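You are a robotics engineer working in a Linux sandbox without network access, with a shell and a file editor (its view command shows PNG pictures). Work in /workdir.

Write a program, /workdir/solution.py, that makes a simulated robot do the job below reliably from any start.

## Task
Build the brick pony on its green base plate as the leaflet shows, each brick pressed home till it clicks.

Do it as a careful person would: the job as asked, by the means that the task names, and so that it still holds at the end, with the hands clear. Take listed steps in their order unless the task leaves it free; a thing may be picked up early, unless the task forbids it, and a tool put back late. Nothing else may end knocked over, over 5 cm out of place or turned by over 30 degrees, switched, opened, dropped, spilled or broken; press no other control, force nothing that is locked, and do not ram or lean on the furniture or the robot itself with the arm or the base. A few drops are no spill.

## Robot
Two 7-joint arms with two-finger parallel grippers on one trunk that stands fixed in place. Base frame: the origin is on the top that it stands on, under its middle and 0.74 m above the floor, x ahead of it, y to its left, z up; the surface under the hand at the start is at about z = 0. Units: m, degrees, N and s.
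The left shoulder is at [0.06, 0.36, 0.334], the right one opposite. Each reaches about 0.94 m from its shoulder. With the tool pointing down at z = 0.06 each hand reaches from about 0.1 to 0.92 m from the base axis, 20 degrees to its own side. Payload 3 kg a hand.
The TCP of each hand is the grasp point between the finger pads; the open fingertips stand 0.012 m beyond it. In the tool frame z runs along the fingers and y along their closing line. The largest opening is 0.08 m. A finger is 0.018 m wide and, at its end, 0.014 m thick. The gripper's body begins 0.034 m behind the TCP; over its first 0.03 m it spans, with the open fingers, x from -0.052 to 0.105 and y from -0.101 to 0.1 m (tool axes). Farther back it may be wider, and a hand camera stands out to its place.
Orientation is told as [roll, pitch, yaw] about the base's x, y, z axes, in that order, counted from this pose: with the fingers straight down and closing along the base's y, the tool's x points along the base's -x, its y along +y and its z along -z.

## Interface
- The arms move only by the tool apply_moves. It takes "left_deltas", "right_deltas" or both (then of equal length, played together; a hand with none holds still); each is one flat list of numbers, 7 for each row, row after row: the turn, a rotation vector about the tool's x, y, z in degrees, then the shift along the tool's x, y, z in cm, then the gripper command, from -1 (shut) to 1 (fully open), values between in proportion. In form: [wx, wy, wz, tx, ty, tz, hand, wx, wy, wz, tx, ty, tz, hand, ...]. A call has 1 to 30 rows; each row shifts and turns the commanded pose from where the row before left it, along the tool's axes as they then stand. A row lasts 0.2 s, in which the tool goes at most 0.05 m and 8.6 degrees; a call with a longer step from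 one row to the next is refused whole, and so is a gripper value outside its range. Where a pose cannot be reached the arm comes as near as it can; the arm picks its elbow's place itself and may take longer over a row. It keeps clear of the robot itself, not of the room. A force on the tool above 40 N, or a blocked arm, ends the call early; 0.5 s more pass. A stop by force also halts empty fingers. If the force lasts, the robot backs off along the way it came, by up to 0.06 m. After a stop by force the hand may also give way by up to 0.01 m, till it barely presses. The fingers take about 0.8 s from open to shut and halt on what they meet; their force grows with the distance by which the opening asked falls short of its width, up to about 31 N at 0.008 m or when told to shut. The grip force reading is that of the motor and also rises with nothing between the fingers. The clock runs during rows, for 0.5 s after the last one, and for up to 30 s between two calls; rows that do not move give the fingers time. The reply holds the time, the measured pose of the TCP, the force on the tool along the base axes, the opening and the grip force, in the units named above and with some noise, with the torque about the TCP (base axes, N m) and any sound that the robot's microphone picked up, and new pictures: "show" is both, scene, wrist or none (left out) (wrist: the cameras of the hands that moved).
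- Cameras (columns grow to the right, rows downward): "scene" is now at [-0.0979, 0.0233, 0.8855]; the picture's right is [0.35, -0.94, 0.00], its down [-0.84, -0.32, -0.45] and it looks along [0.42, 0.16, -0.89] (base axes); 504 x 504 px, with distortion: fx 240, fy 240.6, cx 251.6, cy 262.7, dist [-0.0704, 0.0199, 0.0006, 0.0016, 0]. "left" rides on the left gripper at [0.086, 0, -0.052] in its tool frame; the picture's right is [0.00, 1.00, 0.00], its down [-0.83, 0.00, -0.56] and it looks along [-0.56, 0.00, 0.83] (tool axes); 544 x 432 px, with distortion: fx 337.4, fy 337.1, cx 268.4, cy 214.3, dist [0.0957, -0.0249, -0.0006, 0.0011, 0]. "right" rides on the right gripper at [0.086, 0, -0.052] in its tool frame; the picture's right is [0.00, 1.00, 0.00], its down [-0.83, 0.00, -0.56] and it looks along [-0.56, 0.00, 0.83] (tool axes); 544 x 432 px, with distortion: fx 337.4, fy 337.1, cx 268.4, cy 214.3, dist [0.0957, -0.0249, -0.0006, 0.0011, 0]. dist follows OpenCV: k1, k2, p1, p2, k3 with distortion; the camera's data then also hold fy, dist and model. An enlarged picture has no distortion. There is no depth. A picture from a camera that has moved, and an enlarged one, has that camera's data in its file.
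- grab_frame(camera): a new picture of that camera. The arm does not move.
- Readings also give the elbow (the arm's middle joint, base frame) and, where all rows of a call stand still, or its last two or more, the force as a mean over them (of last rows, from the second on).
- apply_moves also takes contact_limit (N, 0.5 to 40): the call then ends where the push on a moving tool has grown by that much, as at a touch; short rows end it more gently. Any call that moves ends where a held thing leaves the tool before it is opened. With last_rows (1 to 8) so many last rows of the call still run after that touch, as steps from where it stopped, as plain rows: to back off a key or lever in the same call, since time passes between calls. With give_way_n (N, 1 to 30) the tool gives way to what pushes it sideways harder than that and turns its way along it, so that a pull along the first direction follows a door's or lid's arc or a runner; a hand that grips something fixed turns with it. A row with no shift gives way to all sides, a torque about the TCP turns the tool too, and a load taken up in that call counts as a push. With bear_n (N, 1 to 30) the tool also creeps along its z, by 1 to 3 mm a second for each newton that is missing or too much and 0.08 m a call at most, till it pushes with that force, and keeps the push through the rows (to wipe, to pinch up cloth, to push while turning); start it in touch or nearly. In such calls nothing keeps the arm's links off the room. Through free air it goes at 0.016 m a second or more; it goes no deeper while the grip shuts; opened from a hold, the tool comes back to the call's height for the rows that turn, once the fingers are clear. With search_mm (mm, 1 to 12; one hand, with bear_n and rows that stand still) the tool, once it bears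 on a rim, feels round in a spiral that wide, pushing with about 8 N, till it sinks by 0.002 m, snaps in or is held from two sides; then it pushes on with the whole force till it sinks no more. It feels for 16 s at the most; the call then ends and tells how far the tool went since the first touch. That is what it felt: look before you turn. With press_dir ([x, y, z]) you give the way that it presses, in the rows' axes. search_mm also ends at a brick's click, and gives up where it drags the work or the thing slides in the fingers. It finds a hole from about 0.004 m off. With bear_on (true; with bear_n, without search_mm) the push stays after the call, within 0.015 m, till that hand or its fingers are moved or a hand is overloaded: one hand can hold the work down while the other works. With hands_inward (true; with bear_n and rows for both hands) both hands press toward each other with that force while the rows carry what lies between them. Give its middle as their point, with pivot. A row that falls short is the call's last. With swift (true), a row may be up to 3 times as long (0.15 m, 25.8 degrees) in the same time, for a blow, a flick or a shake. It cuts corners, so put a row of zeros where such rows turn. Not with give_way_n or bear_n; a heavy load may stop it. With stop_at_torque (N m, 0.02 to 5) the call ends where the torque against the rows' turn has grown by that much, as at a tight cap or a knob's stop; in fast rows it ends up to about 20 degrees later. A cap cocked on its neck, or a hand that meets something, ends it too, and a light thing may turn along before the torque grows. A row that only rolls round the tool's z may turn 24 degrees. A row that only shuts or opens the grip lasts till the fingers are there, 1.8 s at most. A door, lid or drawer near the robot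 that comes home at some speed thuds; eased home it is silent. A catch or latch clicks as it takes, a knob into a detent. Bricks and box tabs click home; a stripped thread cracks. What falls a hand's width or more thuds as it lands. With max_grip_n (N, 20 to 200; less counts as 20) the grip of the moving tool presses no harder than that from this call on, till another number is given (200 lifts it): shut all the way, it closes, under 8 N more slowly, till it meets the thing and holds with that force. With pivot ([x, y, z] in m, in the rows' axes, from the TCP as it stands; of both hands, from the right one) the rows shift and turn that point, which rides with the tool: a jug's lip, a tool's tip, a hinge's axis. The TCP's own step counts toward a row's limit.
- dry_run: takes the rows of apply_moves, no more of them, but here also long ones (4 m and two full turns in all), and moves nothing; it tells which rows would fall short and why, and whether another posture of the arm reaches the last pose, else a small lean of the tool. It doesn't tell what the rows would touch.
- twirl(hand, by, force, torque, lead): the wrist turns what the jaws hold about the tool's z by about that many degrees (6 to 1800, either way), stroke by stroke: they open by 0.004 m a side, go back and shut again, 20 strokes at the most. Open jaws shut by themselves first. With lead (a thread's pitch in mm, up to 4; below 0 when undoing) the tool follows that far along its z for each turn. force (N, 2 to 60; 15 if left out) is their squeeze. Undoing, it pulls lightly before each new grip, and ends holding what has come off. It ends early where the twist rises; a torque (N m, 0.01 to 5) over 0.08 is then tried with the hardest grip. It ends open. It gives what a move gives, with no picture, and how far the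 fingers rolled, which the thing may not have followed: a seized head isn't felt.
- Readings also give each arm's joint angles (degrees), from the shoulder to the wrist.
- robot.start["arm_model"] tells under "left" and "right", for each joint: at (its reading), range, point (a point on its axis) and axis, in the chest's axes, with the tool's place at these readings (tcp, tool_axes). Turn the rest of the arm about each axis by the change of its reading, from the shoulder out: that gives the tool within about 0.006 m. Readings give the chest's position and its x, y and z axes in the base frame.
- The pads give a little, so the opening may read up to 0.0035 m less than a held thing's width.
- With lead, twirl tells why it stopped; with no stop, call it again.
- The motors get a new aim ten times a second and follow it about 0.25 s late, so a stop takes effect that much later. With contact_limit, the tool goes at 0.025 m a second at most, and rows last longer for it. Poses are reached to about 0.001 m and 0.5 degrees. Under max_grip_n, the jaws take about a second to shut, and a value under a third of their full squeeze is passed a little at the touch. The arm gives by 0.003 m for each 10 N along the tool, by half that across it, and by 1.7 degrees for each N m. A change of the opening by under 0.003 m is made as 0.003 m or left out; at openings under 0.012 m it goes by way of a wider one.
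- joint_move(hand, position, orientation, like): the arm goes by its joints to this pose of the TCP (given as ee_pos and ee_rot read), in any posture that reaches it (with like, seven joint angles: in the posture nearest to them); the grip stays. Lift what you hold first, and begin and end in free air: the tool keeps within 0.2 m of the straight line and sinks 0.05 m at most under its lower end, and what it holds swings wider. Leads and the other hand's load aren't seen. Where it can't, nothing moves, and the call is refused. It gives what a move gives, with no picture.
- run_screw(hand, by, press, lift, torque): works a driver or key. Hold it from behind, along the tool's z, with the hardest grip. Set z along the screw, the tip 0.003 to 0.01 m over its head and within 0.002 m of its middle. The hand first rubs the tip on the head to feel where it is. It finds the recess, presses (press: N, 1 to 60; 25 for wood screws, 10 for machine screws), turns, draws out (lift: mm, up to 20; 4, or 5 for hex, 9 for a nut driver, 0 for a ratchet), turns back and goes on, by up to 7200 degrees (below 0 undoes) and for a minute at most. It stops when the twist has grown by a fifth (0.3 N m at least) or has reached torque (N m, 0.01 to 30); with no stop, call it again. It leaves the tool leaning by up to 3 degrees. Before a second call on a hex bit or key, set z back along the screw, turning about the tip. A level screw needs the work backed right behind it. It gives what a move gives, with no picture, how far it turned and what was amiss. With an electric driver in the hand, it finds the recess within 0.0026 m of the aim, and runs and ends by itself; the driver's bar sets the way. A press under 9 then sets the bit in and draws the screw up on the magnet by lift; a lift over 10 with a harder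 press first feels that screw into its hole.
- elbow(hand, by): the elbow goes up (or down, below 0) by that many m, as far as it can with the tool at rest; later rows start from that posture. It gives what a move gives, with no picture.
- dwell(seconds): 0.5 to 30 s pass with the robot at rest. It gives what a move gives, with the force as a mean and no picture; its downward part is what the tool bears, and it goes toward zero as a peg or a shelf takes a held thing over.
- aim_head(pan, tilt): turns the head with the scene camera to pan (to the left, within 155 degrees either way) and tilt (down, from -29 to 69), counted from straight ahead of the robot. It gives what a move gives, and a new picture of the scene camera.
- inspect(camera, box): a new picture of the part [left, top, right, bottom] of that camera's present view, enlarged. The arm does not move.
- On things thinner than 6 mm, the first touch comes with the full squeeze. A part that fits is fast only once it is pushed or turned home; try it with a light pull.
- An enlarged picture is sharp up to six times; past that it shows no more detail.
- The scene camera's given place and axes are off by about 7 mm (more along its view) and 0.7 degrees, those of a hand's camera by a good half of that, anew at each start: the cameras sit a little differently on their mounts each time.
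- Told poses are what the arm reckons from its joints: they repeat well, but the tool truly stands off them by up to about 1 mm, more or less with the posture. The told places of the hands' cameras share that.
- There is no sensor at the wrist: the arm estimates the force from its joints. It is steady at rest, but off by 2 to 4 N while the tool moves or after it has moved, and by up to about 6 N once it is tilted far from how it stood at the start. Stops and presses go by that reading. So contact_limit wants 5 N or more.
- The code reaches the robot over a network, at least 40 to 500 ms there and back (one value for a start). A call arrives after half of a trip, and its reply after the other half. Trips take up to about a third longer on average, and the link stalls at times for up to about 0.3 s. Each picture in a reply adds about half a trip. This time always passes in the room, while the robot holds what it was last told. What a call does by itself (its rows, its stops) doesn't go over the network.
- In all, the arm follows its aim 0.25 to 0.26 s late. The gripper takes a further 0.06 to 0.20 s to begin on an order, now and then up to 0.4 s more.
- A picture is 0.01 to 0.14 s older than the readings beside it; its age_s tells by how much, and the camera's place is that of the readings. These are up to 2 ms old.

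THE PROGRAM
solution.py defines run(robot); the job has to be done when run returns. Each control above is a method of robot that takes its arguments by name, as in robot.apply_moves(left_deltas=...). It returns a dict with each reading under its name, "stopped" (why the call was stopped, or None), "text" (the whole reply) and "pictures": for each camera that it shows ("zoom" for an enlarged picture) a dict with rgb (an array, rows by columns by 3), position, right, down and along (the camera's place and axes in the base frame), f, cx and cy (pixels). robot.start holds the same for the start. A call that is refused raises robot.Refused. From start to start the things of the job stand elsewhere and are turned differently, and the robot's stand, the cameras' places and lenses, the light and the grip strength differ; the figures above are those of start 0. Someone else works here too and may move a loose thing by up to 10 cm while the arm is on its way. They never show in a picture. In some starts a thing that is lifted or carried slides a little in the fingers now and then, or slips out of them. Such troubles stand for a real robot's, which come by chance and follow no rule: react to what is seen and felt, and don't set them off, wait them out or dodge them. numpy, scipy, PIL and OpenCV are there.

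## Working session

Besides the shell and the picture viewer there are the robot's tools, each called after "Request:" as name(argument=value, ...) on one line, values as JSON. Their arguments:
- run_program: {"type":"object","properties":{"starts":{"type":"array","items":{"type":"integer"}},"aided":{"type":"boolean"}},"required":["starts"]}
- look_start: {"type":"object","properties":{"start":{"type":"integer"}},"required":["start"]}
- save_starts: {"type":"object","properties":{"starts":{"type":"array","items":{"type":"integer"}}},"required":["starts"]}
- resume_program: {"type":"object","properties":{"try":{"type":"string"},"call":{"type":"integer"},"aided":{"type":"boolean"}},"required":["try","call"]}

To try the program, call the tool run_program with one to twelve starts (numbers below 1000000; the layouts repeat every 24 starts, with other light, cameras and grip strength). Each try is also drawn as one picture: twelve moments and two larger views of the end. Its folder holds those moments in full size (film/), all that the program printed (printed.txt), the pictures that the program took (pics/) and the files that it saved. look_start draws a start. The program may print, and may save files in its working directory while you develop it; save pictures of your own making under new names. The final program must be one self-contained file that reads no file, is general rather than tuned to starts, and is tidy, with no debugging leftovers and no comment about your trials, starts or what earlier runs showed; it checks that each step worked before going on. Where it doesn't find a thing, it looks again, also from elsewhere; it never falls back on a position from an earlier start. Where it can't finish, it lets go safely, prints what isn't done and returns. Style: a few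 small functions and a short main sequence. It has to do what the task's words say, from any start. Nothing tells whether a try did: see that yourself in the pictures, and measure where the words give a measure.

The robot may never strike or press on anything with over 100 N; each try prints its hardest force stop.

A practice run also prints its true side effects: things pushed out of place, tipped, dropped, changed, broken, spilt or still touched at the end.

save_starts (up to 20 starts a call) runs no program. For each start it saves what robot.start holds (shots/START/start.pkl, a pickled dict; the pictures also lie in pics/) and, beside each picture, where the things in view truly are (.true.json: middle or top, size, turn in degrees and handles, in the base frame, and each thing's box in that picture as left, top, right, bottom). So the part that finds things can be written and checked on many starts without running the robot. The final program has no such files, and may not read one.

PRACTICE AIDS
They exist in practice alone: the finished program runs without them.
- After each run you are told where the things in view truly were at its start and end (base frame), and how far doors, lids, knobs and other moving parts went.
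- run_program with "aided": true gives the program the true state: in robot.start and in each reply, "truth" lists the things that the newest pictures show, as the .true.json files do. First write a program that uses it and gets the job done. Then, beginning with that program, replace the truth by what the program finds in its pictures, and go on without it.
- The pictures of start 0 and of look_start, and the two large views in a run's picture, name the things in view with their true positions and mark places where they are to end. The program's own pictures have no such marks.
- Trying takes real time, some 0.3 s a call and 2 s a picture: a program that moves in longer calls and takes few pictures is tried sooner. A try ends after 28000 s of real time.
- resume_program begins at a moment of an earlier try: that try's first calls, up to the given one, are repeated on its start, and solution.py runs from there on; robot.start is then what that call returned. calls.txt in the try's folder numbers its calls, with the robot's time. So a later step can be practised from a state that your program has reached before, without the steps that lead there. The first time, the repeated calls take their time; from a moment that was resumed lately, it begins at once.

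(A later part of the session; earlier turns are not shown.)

```bash
cd /workdir && cat p_arm.py p_plan.py p_bench.py p_debug.py
```

```text
# ---------------------------------------------------------------- the arms
# A hand's frame is the one its readings tell: z runs up the fingers, y across them, and the camera rides at -x.

TO_TOOL = np.array([-1, 1, -1])
STILL = [0.0] * 6


class Trouble(Exception):
    """Something did not go as planned; the step is planned anew."""


def row(change):
    return [*np.degrees(change[3:]) * TO_TOOL, *change[:3] * 100 * TO_TOOL]


class Chain:
    """The kinematics of one arm, for many postures at once."""

    def __init__(self, start, side):
        model = start["arm_model"][side]
        axes, chest = np.array(start["chest axes"]), np.array(start["chest position"])
        self.zero, self.limits = np.radians(model["at"]), np.radians(model["range"]).T
        self.points, self.axes = model["point"] @ axes + chest, model["axis"] @ axes
        self.hand = pose(model["tcp"] @ axes + chest)
        self.hand[:3, :3] = Rotation.from_matrix((model["tool_axes"] @ axes).T * TO_TOOL).as_matrix()

    def forward(self, joints):
        """The hand's poses, and a point on each joint's axis with that axis."""
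        R, shift, points, axes = np.eye(3)[None], np.zeros((len(joints), 3)), [], []
        for point, axis, turn in zip(self.points, self.axes, (joints - self.zero).T[..., None, None]):
            points.append(R @ point + shift)
            cross = np.cross(np.eye(3), axis / norm(axis))
            R = R @ (np.eye(3) + np.sin(turn) * cross + (1 - np.cos(turn)) * (cross @ cross))
            axes.append(R @ axis)
            shift = points[-1] - R @ point
        hands = np.tile(np.eye(4), (len(joints), 1, 1))
        hands[:, :3, :3], hands[:, :3, 3] = R, shift
        return hands @ self.hand, np.stack(points, 1), np.stack(axes, 1)

    def solve(self, goals, joints, rounds=20):
        """Postures near these that bring the hand to the goals, and by how much each misses."""
        for _ in range(rounds):
            hands, points, axes = self.forward(joints)
            turn = np.cross(hands[:, :3, :3], goals[..., :3, :3], axis=-2).sum(-1) / 2
            miss = np.c_[goals[..., :3, 3] - hands[:, :3, 3], 0.3 * turn]
            J = np.concatenate([np.cross(axes, hands[:, None, :3, 3] - points), 0.3 * axes], 2)
            step = (J @ np.linalg.solve(J.transpose(0, 2, 1) @ J + 1e-4 * np.eye(6), miss[..., None]))[..., 0]
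            joints = np.clip(joints + step / np.maximum(1, abs(step).max(1, keepdims=True) / 0.4),
                             self.limits[0] + 0.08, self.limits[1] - 0.08)
        return joints, abs(hands - goals).max((1, 2))


class Arm:
    def __init__(self, robot, side, sounds):
        self.robot, self.side, self.sounds, self.chain = robot, side, sounds, Chain(robot.start, side)
        self.sign = 1 if side == "left" else -1
        self.read(robot.start)
        self.opening, self.load, self.parked, self.way_back = self.gap, None, False, []
        self.camera = inv(self.pose) @ camera_of(robot.start["pictures"][side])

    def read(self, reply):
        told = {key[len(self.side) + 1:]: value for key, value in reply.items() if key.startswith(self.side)}
        self.pose, self.joints = pose(told["ee_pos"], *told["ee_rot"][::-1]), np.radians(told["joint angles"])
        self.gap, self.force = told["finger_gap"], np.array(told.get("mean force", told["force"]))
        self.t = reply["t"]  #DBG
        return self.listen(reply)

    def listen(self, reply):
        self.sounds.update(re.findall("click|pop", "".join(re.findall("heard:.*", reply["text"]))))
        if reply.get("stopped") or "heard" in reply["text"]: log("told", extra(reply))
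        return reply

    def bearing(self, points):
        """The direction from the shoulder, in degrees."""
        x, y, _ = (points - self.chain.points[0]).T
        return np.degrees(np.arctan2(y, x))

    def natural(self, hands, swing=0):
        """Rough postures for these poses of the hand, with the elbow up or swung to a side."""
        bearing = self.bearing(hands[:, :3, 3] + 0.2 * hands[:, :3, 2])
        yaw = np.degrees(np.arctan2(-hands[:, 0, 1], hands[:, 1, 1]))
        joints = np.tile([swing, 25.0, -swing, 130, 0, 30, 0], (len(hands), 1))
        joints[:, 0] -= self.sign * bearing
        joints[:, 6] = (self.sign * (yaw - bearing) + 225) % 360 - 225
        return np.radians(joints)

    def rows(self, way, stride=0.04):
        """The rows that lead from the present pose through these poses. Near the table the hand sinks slowly."""
        rows = []
        for start, goal in zip([self.pose] + list(way), way):
            change = twist(inv(start) @ goal)
            sink = (start[2, 3] - goal[2, 3]) * (goal[2, 3] < 0.24)
            count = int(np.ceil(max(1, norm(change[:3]) / stride, np.degrees(norm(change[3:])) / 8, sink / 0.009)))
            rows += [row(twist(inv(nudge(change * i / count)) @ nudge(change * (i + 1) / count))) for i in range(count)]
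        return rows

    def deltas(self, rows):
        return {self.side + "_deltas": [float(value) for each in rows for value in [*each, min(self.opening / 0.04 - 1, 1)]]}

    def send(self, rows, **options):
        for first in range(0, len(rows), 30):
            reply = self.read(self.robot.apply_moves(**self.deltas(rows[first:first + 30]), **options))
            if self.load and (self.gap < 0.003 or "left the tool" in str(reply["stopped"])):
                self.load = None
                raise Trouble("the piece has slipped out of the fingers")
            if reply["stopped"]:
                break
        return reply

    def can_follow(self, way):
        rows = [row(twist(inv(a) @ b)) for a, b in zip([self.pose] + list(way), way)]
        text = self.listen(self.robot.dry_run(**self.deltas(rows)))["text"]
        if "fall short" in text: log("dry", text[:250])
        return "fall short" not in text

    def move(self, *way, stride=0.04, **options):
        """Go through these poses and come to rest at the last."""
        for poses in (way, way[-1:], way[-1:]):
            stopped = self.send(self.rows(poses, stride) + [STILL], **options)["stopped"]
            miss = twist(inv(self.pose) @ way[-1])
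            if norm(miss[:3]) < 0.003 and norm(miss[3:]) < 0.02:
                return
            log("short", mm(inv(self.pose) @ way[-1]), self.force, np.degrees(self.joints).round())
            if stopped:
                break
        raise Trouble(f"the {self.side} hand did not get to its place: {stopped}")

    def shift(self, offset, turn=0.0):
        """Shift the hand's aim along the base axes and turn it about the upright, leaving its tilt alone."""
        return self.send([row(np.r_[offset @ self.pose[:3, :3], np.radians(turn) * self.pose[2, :3]]), STILL])

    def raise_elbow(self, joints):
        """Bring an elbow that has drifted to a side back up to where that posture has it."""
        wanted, actual = self.chain.forward(np.array([joints, self.joints]))[1][:, 3, 2]
        if wanted - actual > 0.008:
            before = np.degrees(self.joints), self.pose, self.t  #DBG
            self.read(self.robot.elbow(hand=self.side, by=wanted - actual))
            log("elbow", "%.3f" % (wanted - actual), before[0][:3], np.degrees(self.joints)[:3], np.degrees(joints)[:3], mm(inv(before[1]) @ self.pose)[:3], "%.1f" % (self.t - before[2]))

    def grip(self, opening):
        self.opening = opening
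        if self.send([STILL])["stopped"]:
            self.send([STILL])

    def look(self):
        picture, = self.listen(self.robot.grab_frame(camera=self.side))["pictures"].values()
        parts = [prism(np.array([0, sign * (self.gap / 2 + y), z]), 0.0105, half, height) @ inv(self.pose)
                 for sign in (-1, 1) for y, z, half, height in ((0.0075, -0.013, 0.0075, 0.022), (0.018, 0.005, 0.012, 0.035))]
        keep(picture, self)  #DBG
        return View(picture, self.pose @ self.camera, parts)


# ---------------------------------------------------------------- the leaflet's steps

@dataclass(eq=False)
class Step:
    colour: str
    shape: str
    slot: np.ndarray
    force: float
    hold: float


def step(colour, shape, column, row, level, studs=4, hold=0.0, turn=0):
    """Column and row are those of the piece's middle; hold shifts the grip along it, over the studs that take it."""
    return Step(colour, shape, pose(((column - 4.5) * PITCH, (row - 2.5) * PITCH, FLAT + level * BRICK), turn), 4 + 3.4 * studs, hold)


STEPS = [step("red", "round", 0.5, 4.5, 0), step("orange", "round", 8.5, 0.5, 0),
         step("brown", "2x2", 2.5, 2.5, 0), step("brown", "2x2", 6.5, 2.5, 0),
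         step("white", "2x2", 2.5, 2.5, 1), step("white", "2x2", 6.5, 2.5, 1),
         step("white", "2x6", 4.5, 2.5, 2, studs=8),
         step("white", "2x3", 2, 2.5, 3, hold=0.007), step("blue", "2x2", 4.5, 2.5, 3), step("white", "2x2", 6.5, 2.5, 3),
         step("pink", "slope", 0.5, 2.5, 4, studs=2, hold=-0.006, turn=180), step("yellow", "tile", 4.5, 2.5, 4),
         step("white", "2x2", 6.5, 2.5, 4),
         step("white", "2x3", 7, 2.5, 5, hold=-0.007),
         step("white", "1x2", 7, 2.5, 6, studs=2), step("pink", "slope", 5.5, 2.5, 6, studs=2, hold=-0.006, turn=180),
         step("white", "slope", 8.5, 2.5, 6, studs=2, hold=-0.006),
         step("pink", "plate", 6.5, 2.5, 7),
         step("white", "peg", 7, 2, 7 + 1 / 3, studs=1), step("white", "peg", 7, 3, 7 + 1 / 3, studs=1)]
LEGS = STEPS[2:4]


# ---------------------------------------------------------------- reach and clearance

def post(x, y, radius, height):
    return prism(np.array([x, y, 0]), radius, radius, height, True)


# Balls (x, y, z, radius) that cover the hand: its body, the camera, the box across from it and the flange.
HAND = np.array([(0, y, z, 0.021) for y in np.linspace(-0.083, 0.083, 7) for z in (0.054, 0.088)]
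                + [(x, y, 0.038, 0.004) for x in (-0.014, 0.014) for y in np.linspace(-0.095, 0.095, 11)]
                + [(-0.096, 0, 0.066, 0.019), (-0.06, 0, 0.083, 0.012), (0.036, 0, 0.062, 0.021)]
                + [(0.05, y, z, 0.002) for y in (-0.016, 0, 0.016) for z in (0.046, 0.078)]
                + [(0, 0, z, 0.047) for z in (0.14, 0.18, 0.22)] + [(0, y, 0.135, 0.028) for y in (-0.065, 0.075)])
FIXTURES = [post(0, 0, 0.05, 0.05), post(0, 0, 0.042, 0.13), post(0, 0, 0.022, 1.0)] + [
    solid for y in (-0.36, 0.36) for solid in (post(0.06, y, 0.06, 0.39), post(0.06, y, 0.072, 0.05),
                                               prism(np.array([-0.02, y, 0]), 0.075, 0.075, 0.1),
                                               prism(np.array([-0.015, y, 0]), 0.08, 0.095, 0.02))]
WALL = prism(np.array([1.0, 0, 0]), 0.28, 2, 2)
TABLE = prism(np.array([0, 0, -1.0]), 2, 2, 1)
# The room that the robot's controller keeps free round its own columns.
COLUMNS = [post(0.06, y, 0.1, 0.39) for y in (-0.36, 0.36)] + [post(0, 0, 0.024, 1.0)]


def fingers(opening):
    outline = [(0, -0.011), (0.007, -0.011), (0.013, -0.011), (0, 0), (0.014, 0), (0.016, 0.012), (0.025, 0.025)]
    return np.array([(x, sign * (opening / 2 + y), z, 0.001) for x in (-0.008, 0, 0.008) for sign in (-1, 1) for y, z in outline])


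def placed(hands, balls):
    centres = balls[:, :3] @ hands[:, :3, :3].transpose(0, 2, 1) + hands[:, None, :3, 3]
    return np.dstack([centres, np.tile(balls[:, 3], (len(hands), 1))])


def room(balls, solids):
    """For each set of balls, the least gap to any of the solids."""
    gaps = np.ones(balls.shape[:2])
    for planes in solids:
        gaps = np.minimum(gaps, (balls[..., :3] @ planes[:, :3].T + planes[:, 3]).max(2) - balls[..., 3])
    return gaps.min(1)


def apart(balls, others):
    gaps = norm(balls[:, :, None, :3] - others[:, None, :, :3], axis=3) - balls[:, :, None, 3] - others[:, None, :, 3]
    return gaps.min((1, 2))


def arm_balls(chain, joints):
    """Balls that cover the arm, from the shoulder (the first three) to the hand."""
    hands, points, axes = chain.forward(joints)
    shoulder, elbow, wrist = points[:, 1], points[:, 3], points[:, 5]
    centres = [shoulder + t * axes[:, 1] for t in (-0.065, 0, 0.065)] + [elbow + t * axes[:, 3] for t in (-0.055, 0.055)]
    centres += [shoulder + t * (points[:, 2] - shoulder) for t in (0.35, 0.7)]
    centres += [wrist + t * axes[:, 4] * np.sign(((elbow - wrist) * axes[:, 4]).sum(1))[:, None] for t in (0.3, 0.22, 0.14, 0.07)]
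    centres += [wrist, wrist + 0.065 * axes[:, 5], wrist - 0.065 * axes[:, 5]]
    links = np.dstack([np.stack(centres, 1), np.full((len(joints), len(centres)), 0.055)])
    return np.concatenate([links, placed(hands, HAND)], 1)


def solid(shape, T):
    """A piece with its studs as one solid."""
    form, nx, ny, height = SHAPES[shape]
    return prism(np.zeros(3), nx * PITCH / 2, ny * PITCH / 2, height + STUD_H * (form != "tile"), form == "round") @ inv(T)


def corners(shape, T):
    """Points on a piece's outline and its middle, as balls."""
    points = apply(T, np.r_[MODELS[shape].points[::4], [[0, 0, SHAPES[shape].height / 2]]])
    return np.c_[points, np.zeros(len(points))]


# ---------------------------------------------------------------- the bench and the ways across it

Route = namedtuple("Route", "lack clear height detour postures")


def backed(hands, distance=0.05):
    return hands @ pose((0, 0, distance))


def raised(hands, height):
    return pose((0, 0, height)) @ hands


class Bench:
    """What is known of the work: the leaflet, the plate, the steps done and the loose pieces."""

    def __init__(self, robot):
        self.robot, self.sounds = robot, Counter()
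        self.arms = [Arm(robot, side, self.sounds) for side in ("left", "right")]
        self.leaflet, self.scene_error = None, np.eye(4)
        self.plate, self.plate_known = None, False
        self.done, self.loose, self.upset, self.failed, self.at_rest = [], [], set(), [], {}
        self.dice = np.random.default_rng(0)
        for arm in self.arms:
            parked = self.parking(arm)[None]
            self.at_rest[arm.sign] = arm_balls(arm.chain, arm.chain.solve(parked, arm.natural(parked))[0])

    @property
    def upright(self):
        """The wall, the leaflet and another that may stand to the left of the pieces; at first, all the room that they may take up."""
        if self.leaflet is None:
            return [WALL, prism(np.array([0.65, 0, 0]), 0.2, 0.9, 0.25)]
        beside = max([0.39] + [piece.pose[1, 3] for piece in self.loose]) + 0.27
        return [WALL] + [LEAFLET.solids[0] @ inv(T) for T in (self.leaflet, pose((0.53, beside, 0)))]

    def unclicked(self):
        """How many joints of the steps done have not been heard to click, or have popped since."""
        return len(self.done) + self.sounds["pop"] - self.sounds["click"]

    def height(self):
        return self.done[-1].slot[2, 3] if self.done else 0

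    def pony(self):
        return joined([MODELS["base"]] + [moved(MODELS[step.shape], step.slot) for step in self.done])

    def parts(self, but=None, steps=None):
        """The shapes and poses of the loose pieces, the plate and the steps done, or those given."""
        parts = [(piece.shape, piece.pose) for piece in self.loose if piece is not but]
        if self.plate is not None:
            parts += [("base", self.plate)] + [(step.shape, self.plate @ step.slot) for step in steps or self.done]
        return parts

    def things(self, but=None, steps=None):
        return [solid(*part) for part in self.parts(but, steps)]

    def parking(self, arm):
        return pose((0.15, arm.sign * 0.7, 0.38), arm.sign * 75)

    def clearances(self, arm, joints, things, opening, load=np.zeros((0, 4))):
        """For each posture, with the other arm parked: the room to spare from the things around, and from the robot itself."""
        balls = arm_balls(arm.chain, joints)
        outer = np.concatenate([balls[:, 7:], placed(arm.chain.forward(joints)[0], np.r_[fingers(opening), load])], 1)
        around = [room(outer, FIXTURES) - 0.004, room(outer, self.upright) - 0.012, room(outer[:, 4:], things) - 0.002,
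                  np.sign(room(balls, [TABLE]) - 0.001)]
        itself = [room(balls[:, 7:], COLUMNS), apart(balls[:, 11:], balls[:, :3]) - 0.025, apart(balls, self.at_rest[-arm.sign]) - 0.05,
                  0.3 * abs(joints[:, None] - arm.chain.limits).min((1, 2)) - 0.018]
        return np.array([np.min(around, 0), np.min(itself, 0) / 3])

    def reach(self, arm, hands, things=(), opening=0.04, back=(0.05, 0.02, 0)):
        """For each pose of the hand: the least slack on the way in to it, and the posture where that way begins."""
        best, postures = np.full(len(hands), -1.0), arm.natural(hands)
        for swing in (0, 35, -35):
            todo = np.flatnonzero(best < 0)
            if not len(todo):
                break
            seed = arm.natural(hands[todo], swing)
            joints, slack, way = seed, np.ones(len(todo)), []
            for distance in back:
                joints, miss = arm.chain.solve(backed(hands[todo], distance), joints, 8 if way else 20)
                easy = (miss < 0.001) & (abs(joints - seed)[:, [2, 4, 6]] < 1.1).all(1) & (joints[:, 3] > 0.75)
                slack[~easy] = -1
                alive = slack >= 0
                if alive.any():
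                    slack[alive] = np.minimum(slack[alive], self.clearances(arm, joints[alive], things, opening).min(0))
                way.append(joints)
            best[todo], postures[todo] = slack * (0.5 if swing else 1), way[0]
        return best, postures

    def route(self, arm, joints, height, detour):
        """Postures that rise to that height, swing over and come down to the given one. The detour shifts the swing's ends and middle."""
        level = np.linspace(arm.joints, joints, int(np.clip(abs(joints - arm.joints).max() / 0.12, 5, 20)))
        hands = arm.chain.forward(level)[0]
        hands[:, 2, 3] = np.maximum(hands[:, 2, 3], height)
        hands[:, 0, 3] -= np.maximum(0, backed(hands, 0.25)[:, 0, 3] - 0.58)
        hands[:, :3, 3] += np.transpose([np.interp(np.linspace(0, 2, len(hands)), (0, 1, 2), shifts) for shifts in detour.T])
        level = arm.chain.solve(hands, level)[0]
        return np.r_[np.linspace(arm.joints, level[0], 5)[:-1], level, np.linspace(level[-1], joints, 5)[1:]]

    def rate(self, arm, joints, height, detour, caution):
        """A route, rated by how much it lacks of the room that it should keep; near its ends it needs no more than they have."""
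        route = self.route(arm, joints, height, detour)
        fine = np.insert(route, range(1, len(route)), (route[1:] + route[:-1]) / 2, 0)
        load = corners(arm.load.shape, arm.load.pose) if arm.load else np.zeros((0, 4))
        spare = self.clearances(arm, fine, self.things() + [TABLE], arm.gap, load)
        at = arm.chain.forward(fine)[0][:, :3, 3]
        wanted = np.minimum(*(spare[:, [end]] + [[0.2], [0.03]] * norm(at - at[end], axis=1) for end in (0, -1)))
        lack = np.minimum(wanted, [[0.025], [caution]]) - spare
        risk = (np.minimum(wanted, 0) - spare)[0].max()
        return Route((np.maximum(lack * [[1], [3]] - 0.002, 0) ** 2).sum() + max(risk - 0.002, 0), risk < 0.002, height, detour, route)

    def travel(self, arm, goal, joints=None):
        """Take the hand to a pose, over whatever is in the way."""
        for other in self.arms:
            if other is not arm and not other.parked:
                self.park(other)
        self.fly(arm, goal, joints)

    def park(self, arm):
        self.fly(arm, self.parking(arm))
        arm.parked = True

    def find_route(self, arm, joints, caution):
        """The lowest route that is clear, or else a detour, found by trial and error."""
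        routes = []
        for height in np.arange(0.07 if self.plate_known else 0.23, 0.36, 0.04):
            routes.append(self.rate(arm, joints, height, np.zeros((3, 3)), caution))
            if routes[-1].lack < 1e-5:
                break
        route = min(routes, key=lambda route: route.lack)
        for _ in range(100):
            if route.clear and route.lack < 1e-4:
                break
            change = self.dice.normal(0, 0.06, (3, 3)) * (self.dice.random((3, 1)) < 0.6) * self.dice.random()
            route = min(route, self.rate(arm, joints, route.height, route.detour + change, caution), key=lambda route: route.lack)
        if _: log("fly", arm.side, mm(arm.chain.forward(joints[None])[0][0]), "trials", _, "lack %.4f" % route.lack ** 0.5, route.clear, "h %.2f" % route.height, route.detour.ravel())
        return route

    def fly(self, arm, goal, joints=None):
        """Go to a pose. Where no way leads there, try again from halfway back along the way that the arm came."""
        if joints is None:
            joints = arm.chain.solve(goal[None], arm.natural(goal[None]))[0][0]
        for caution in (0.008, 0.013, 0.018):
            route = self.find_route(arm, joints, caution)
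            way = list(arm.chain.forward(route.postures[1:-1])[0]) + [goal]
            if route.clear and arm.can_follow(way):
                arm.parked, arm.way_back = False, []
                arm.move(*way)
                arm.raise_elbow(joints)
                if abs(arm.joints - joints).max() > 1.2: log("posture", arm.side, np.degrees(arm.joints), np.degrees(joints))
                arm.way_back = way[:len(way) // 2 - 1:-1]
                return
            if arm.way_back and not arm.parked and norm((arm.way_back[0] - arm.pose)[:3, 3]) < 0.03:
                log("fly", "back")
                arm.move(*arm.way_back)
        raise Trouble(f"the {arm.side} arm finds no clear way")


import pickle, time
np.set_printoptions(suppress=True, linewidth=170, precision=2)
KEPT, BENCH = [], []
def mm(T): return np.r_[T[:3, 3] * 1000, Rotation.from_matrix(T[:3, :3]).as_euler('xyz', degrees=True)]
def log(*a): print("[%d %.0f]" % (len(KEPT), max(a.t for a in BENCH[0].arms) if BENCH else 0), *a, flush=True)
def keep(picture, arm=None):
    b = BENCH[0] if BENCH else None
    KEPT.append(1)
    d = dict(picture=picture)
    if arm: d.update(side=arm.side, pose=arm.pose, gap=arm.gap, camera=arm.camera, load=arm.load and (arm.load.shape, arm.load.pose))
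    if b: d.update(plate=b.plate, done=[STEPS.index(s) for s in b.done], loose=[(p.colour, p.shape, p.pose, p.score) for p in b.loose], leaflet=b.leaflet)
    pickle.dump(d, open("k%03d.pkl" % len(KEPT), "wb"))
def extra(r): return [l for l in r['text'].split('\n') if not l.startswith(('t:', 'left_', 'right_', 'chest', 'head', 'left joints', 'right joints', 'stops so'))]
```

```bash
cd /workdir && cat p_look.py p_test.py t27.py
```

```text
# ---------------------------------------------------------------- looking

# Where each hand looks from: bearing, distance from its shoulder and lean, for the left arm.
OUTLOOKS = ((80, 0.31, 38), (32, 0.38, 36), (-8, 0.32, 40), (-36, 0.49, 34), (-66, 0.34, 38))


def within_reach(bench, arm, hands):
    """Of these poses, those that the open hand can take, each as (arm, pose, posture)."""
    slack, joints = bench.reach(arm, np.array(hands), bench.things(), 0.08, (0,))
    return [(arm, hand, posture) for hand, posture, spare in zip(hands, joints, slack) if spare > 0.004]


def outlooks(bench, arm, attempt):
    """Poses from which a hand's camera sees its half of the table; each attempt has others."""
    turn, back = ((0, 0), (-18, 0.03), (16, -0.02), (-8, -0.04), (7, 0.06))[attempt]
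    foot = arm.chain.points[0] * [1, 1, 0]
    return within_reach(bench, arm, [pose(foot, arm.sign * (bearing + turn)) @ pose((distance - back, 0, 0.27), 0, lean + 100 * back)
                                     for bearing, distance, lean in OUTLOOKS])


def looks(bench, outlooks):
    """The views from these outlooks, one after the other, but for those that the arm does not get to."""
    for arm, hand, joints in outlooks:
        with contextlib.suppress(Trouble):
            bench.travel(arm, hand, joints)
            yield arm.look()


def close_looks(bench, point, distance, arms=None):
    for arm in sorted(arms or bench.arms, key=lambda arm: arm.parked):
        hands = [pose(point, arm.bearing(point) + turn, lean) @ pose((-0.025, 0, distance))
                 for lean in (15, 30, 45, 0) for turn in (0, 60, -60)]
        yield from looks(bench, within_reach(bench, arm, hands)[:2])


def looks_round(bench, point, distance):
    for turn in range(0, 360, 60):
        hands = [pose(point, turn, lean) @ pose((-0.025, 0, distance)) for lean in (-18, -6, 6, 20)]
        arms = sorted(bench.arms, key=lambda arm: arm.parked)
        yield from looks(bench, [outlook for arm in arms for outlook in within_reach(bench, arm, hands)][:1])


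def far_looks(bench, near, arms, first=0):
    """Views of the whole table, over and over from other places, beginning near that point."""
    for attempt in range(first, 5):
        ahead = [outlook for arm in arms for outlook in outlooks(bench, arm, attempt)]
        yield from looks(bench, sorted(ahead, key=lambda outlook: (outlook[0].parked, norm(outlook[1][:2, 3] - near[:2]))))


def overlap(a, b):
    return min(room(corners(one.shape, one.pose)[None], [solid(two.shape, two.pose)])[0] for one, two in ((a, b), (b, a))) < -0.002


def merged(pieces):
    """Of sightings that cover each other, the best."""
    kept = []
    for piece in sorted(pieces, key=lambda piece: -piece.score):
        if not any(overlap(piece, other) for other in kept):
            kept.append(piece)
    return kept


def alike(piece):
    """The poses that a piece cannot be told from."""
    return [piece.pose @ pose(yaw=turn) for turn in range(0, 360, 30 if piece.shape == "peg" else symmetry(SHAPES[piece.shape]))]


def level(T):
    return pose(T[:3, 3] * [1, 1, 0], yaw_of(T))


def calibrate(arm, views):
    """Find how the hand's camera sits on its mount from where it shows the finger pads, and put the views right."""
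    guesses, fits = [pose((0, 0, 0.002 * z)) for z in (0, 1, -1, 2, -2, 3, -3, 4, -4)], []
    for view in views:
        in_hand = copy.copy(view)
        in_hand.camera, in_hand.blockers = arm.camera, []
        fits.append(track(in_hand, pads_model(arm.gap), guesses, 0.012, slack=np.repeat([1, 0.002], 3)))
    log("pads", arm.side, [(mm(T), round(float(shown), 2)) for T, shown in fits if T is not None])
    fits = [twist(T) for T, shown in fits if shown > 0.6]
    if not fits:
        raise Trouble(f"the {arm.side} camera does not show its fingers")
    told, arm.camera = arm.camera, inv(nudge(np.median(fits, 0))) @ arm.camera
    for view in views:
        view.camera = view.camera @ inv(told) @ arm.camera


def kind(piece):
    return piece.colour, piece.shape


def missing(bench):
    """The kinds of the pieces still to be built in whose place is not known."""
    return Counter(map(kind, STEPS[len(bench.done):])) - Counter(map(kind, bench.loose))


def surplus(bench):
    return Counter(map(kind, bench.loose)) - Counter(map(kind, STEPS[len(bench.done):]))


def note_plate(bench, view):
    """Take the plate's pose from a view, if it shows; of its two ways round, the one that the pony has."""
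    for ways in plate_guesses(view):
        if bench.plate is not None:
            ways.sort(key=lambda T: abs(yaw_of(inv(bench.plate) @ T)))
        same, flipped = (track(view, bench.pony(), [T], 0.026, range(-8, 9, 2), NEARLY_FLAT) for T in ways)
        T, shown = flipped if flipped[1] > same[1] + 0.04 and bench.done else same
        log("plate seen", T is not None and mm(T), same[1], flipped[1])
        if shown > 0.45:
            bench.plate, bench.plate_known = level(T), True
            return True


def backdrop(bench, view):
    """The pixels that may show a leaflet or the wall."""
    return covered(view, [planes - [0, 0, 0, 0.008] for planes in bench.upright])


def note(bench, view):
    """Take what a view shows into what is known. Gives the pieces that are new."""
    if not bench.plate_known:
        note_plate(bench, view)
    view.blockers += bench.things()[len(bench.loose):]
    seen = detect(view, bench.upset, backdrop(bench, view))
    seen = [piece for piece in seen if room(corners(piece.shape, piece.pose)[None], FIXTURES)[0] > -0.012]
    known, bench.loose = bench.loose, merged(bench.loose + seen)
    return [piece for piece in bench.loose if not any(overlap(piece, other) for other in known)]


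def confirm(bench, piece):
    """Replace a sighting by what shows in its place from near by."""
    for view in itertools.islice(close_looks(bench, piece.pose[:3, 3], 0.1), 2):
        bench.loose = [other for other in bench.loose if not overlap(piece, other)]
        note(bench, view)
        bench.loose = [other for other in bench.loose if other.score > 5 or other.rest or not overlap(piece, other)]
        if any(overlap(piece, other) for other in bench.loose):
            return


def find_pieces(bench, views):
    """Have a close look at the kinds that seem too many; then go through these views till no piece is missing."""
    for piece in sorted(bench.loose, key=lambda piece: piece.score):
        if piece in bench.loose and kind(piece) in surplus(bench):
            log("surplus", kind(piece), mm(piece.pose), int(piece.score))
            confirm(bench, piece)
    for view in views if missing(bench) else ():
        log("missing", dict(missing(bench)))
        for piece in note(bench, view):
            log("  found", piece.colour, piece.shape, piece.rest, mm(piece.pose), int(piece.score))
            confirm(bench, piece)
            log("  confirmed", [(p.colour, p.shape, p.rest, int(p.score)) for p in bench.loose if overlap(p, piece)])
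        if not missing(bench):
            return


def find_strays(bench, near):
    """Look round that point for pieces that have fallen or been moved."""
    bench.upset |= set(missing(bench))
    find_pieces(bench, itertools.islice(close_looks(bench, near * [1, 1, 0], 0.2), 2))


def colour_votes(bench, view, colour):
    """For each pixel: 1 where that colour shows and nothing known explains it, -3 where the bare plate or table shows."""
    colours, plate = colour_map(view), outline(view, "base", bench.plate)
    known = backdrop(bench, view) | covered(view, view.blockers + FIXTURES)
    known |= np.any([outline(view, *part) for part in bench.parts() if part[0] != "base"], 0)
    bare = ndimage.binary_erosion((colours == "green") | (colours == "wood") & ~plate)
    return ((colours == colour) & ~ndimage.binary_dilation(known, iterations=3)) - 3.0 * bare


def stray_points(bench, views, colour, centre):
    """The points of the biggest lump round a centre that shows in that colour from several sides and is no known piece."""
    grid = centre + np.moveaxis(np.mgrid[-0.14:0.14:0.003, -0.14:0.14:0.003, 0.002:bench.height() + 0.06:0.003], 0, -1)
    votes = np.array([ndimage.map_coordinates(colour_votes(bench, view, colour), view.project(grid).T[::-1], order=0).T for view in views])
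    likely, total = (votes > 0).sum(0) > 1, np.zeros(grid.shape[:3])
    likely[likely] = room(np.insert(grid[likely], 3, 0, 1)[:, None], bench.upright + FIXTURES) > 0.015
    for view, vote in zip(views, votes):
        total[likely] += vote[likely] * in_sight(grid[likely], view.camera[:3, 3], view.blockers + bench.things())
    lumps, _ = ndimage.label(total >= 2)
    return grid[lumps == 1 + np.bincount(lumps.ravel(), total.ravel() ** 3, 2)[1:].argmax()]


def find_plate(bench, near, arms):
    """Look for the plate where it was, and else all over the table; take its exact pose from near by."""
    def shows(views):
        return any(note_plate(bench, view) for view in views)

    distance = 0.11 + bench.height()
    if bench.plate is None or not shows(close_looks(bench, bench.plate[:3, 3], distance, arms)):
        if not (bench.plate_known or shows(far_looks(bench, near, arms))):
            raise Trouble("the base plate is nowhere to be seen")
        shows(close_looks(bench, bench.plate[:3, 3], distance, arms))


def scene_picture(bench):
    picture, = bench.robot.inspect(camera="scene", box=[100, 110, 404, 414])["pictures"].values()
    keep(picture)  #DBG
    return picture


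def note_leaflet(bench, picture, known=None):
    unprinted = dict(picture, rgb=cv2.morphologyEx(picture["rgb"], cv2.MORPH_CLOSE, np.ones((5, 5))))
    bench.leaflet = find_leaflet(View(unprinted, bench.scene_error @ camera_of(picture), faintest=0.04), known)
    if bench.leaflet is not known: log("LEAFLET", mm(bench.leaflet))


def survey(bench):
    """Find the leaflet, the plate and the loose pieces, and how the three cameras truly sit."""
    for arm in bench.arms:
        bench.park(arm)
    bench.robot.aim_head(pan=0, tilt=58)
    picture, middle = scene_picture(bench), pose((0.3, 0, 0))
    note_leaflet(bench, picture)
    for arm in bench.arms:
        views = list(looks(bench, outlooks(bench, arm, 0)))
        calibrate(arm, views)
        for view in views:
            note(bench, view)
    find_plate(bench, middle[:3, 3], bench.arms)
    find_pieces(bench, far_looks(bench, middle[:3, 3], bench.arms, 1))
    log("loose", len(bench.loose), [(p.colour, p.shape, int(p.score)) for p in bench.loose])
    spread = joined([moved(MODELS[shape], inv(middle) @ T) for shape, T in bench.parts()])
    guesses = [raised(middle, height) for height in (0, -0.012, 0.012, -0.024, 0.024)]
    seen, _ = track(View(picture, camera_of(picture)), spread, guesses, 0.032, np.arange(-1.5, 2, 0.5), np.array([1, 1, 0.02, 0.02, 0.02, 1]))
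    bench.scene_error = middle @ inv(seen)
    note_leaflet(bench, picture)
    return True


_mount, _mend, DROPPED = mount, mend, set()
_dice = np.random.default_rng()
def mount(bench, arm, step):
    i = STEPS.index(step)
    if i in DROPS and i not in DROPPED:
        DROPPED.add(i)
        x, y = _dice.uniform(-0.07, 0.07), _dice.choice([-1, 1]) * _dice.uniform(0.02, 0.05)
        if _dice.random() < 0.3: x, y = step.slot[:2, 3] + _dice.uniform(-0.008, 0.008, 2)
        goal = bench.plate @ pose((x, y, bench.height() + 0.035 + _dice.uniform(0, 0.02))) @ pose(yaw=yaw_of(step.slot) + _dice.uniform(-25, 25))
        bench.travel(arm, goal @ inv(arm.load.pose))
        log("DROP", i, step.colour, step.shape, "%.3f %.3f" % (x, y))
        arm.load = None
        arm.grip(0.06)
        raise Trouble("dropped for a test")
    return _mount(bench, arm, step)
def mend(bench):
    fake = len(bench.done) in POPS
    bench.sounds["pop"] += fake
    try: return _mend(bench)
    finally: bench.sounds["pop"] -= fake
DROPS, POPS = (1, 2, 4, 6, 7, 10, 11, 14, 17, 18), (7, 17)
# offline survey on stored survey pictures: pad calibration + plate finding + detection
from dbg import *
import sys,time,json
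from fake import Fake
np.set_printoptions(formatter={'float':lambda x:'%5.0f'%x},linewidth=200)
S.log=lambda *a: None
S.keep=lambda *a:None
ims=[]
for s in map(int,sys.argv[1:]):
    out=survey(s); b=S.Bench(Fake(S,s)); t=time.time(); allv=[]
    for arm,rs in zip(b.arms,(out[2:7],out[7:12])):
        views=[]
        for r in rs:
            p=pic(r); arm.pose=S.camera_of(p)@S.inv(arm.camera); arm.robot.grab_frame=lambda camera:{'pictures':{camera:p},'text':''}
            views.append(arm.look())
        S.calibrate(arm,views); allv+=views
        for v in views: S.note(b,v)
    extra=S.Counter((p.colour,p.shape) for p in b.loose)-S.Counter((q.colour,q.shape) for q in S.STEPS)
    ex=[min((p for p in b.loose if (p.colour,p.shape)==k),key=lambda p:p.score) for k in extra]
    print(s,'plate',b.plate is not None,'missing',list(S.missing(b).elements()),'extra',[(p.colour,p.shape,p.pose[:2,3]*1000,int(p.score)) for p in ex],'minscore',int(min(p.score for p in b.loose)),'%.0fs'%(time.time()-t),flush=True)
    pickle.dump([(p.colour,p.shape,p.pose,p.score) for p in b.loose],open(f'v/loose{s}.pkl','wb'))
```

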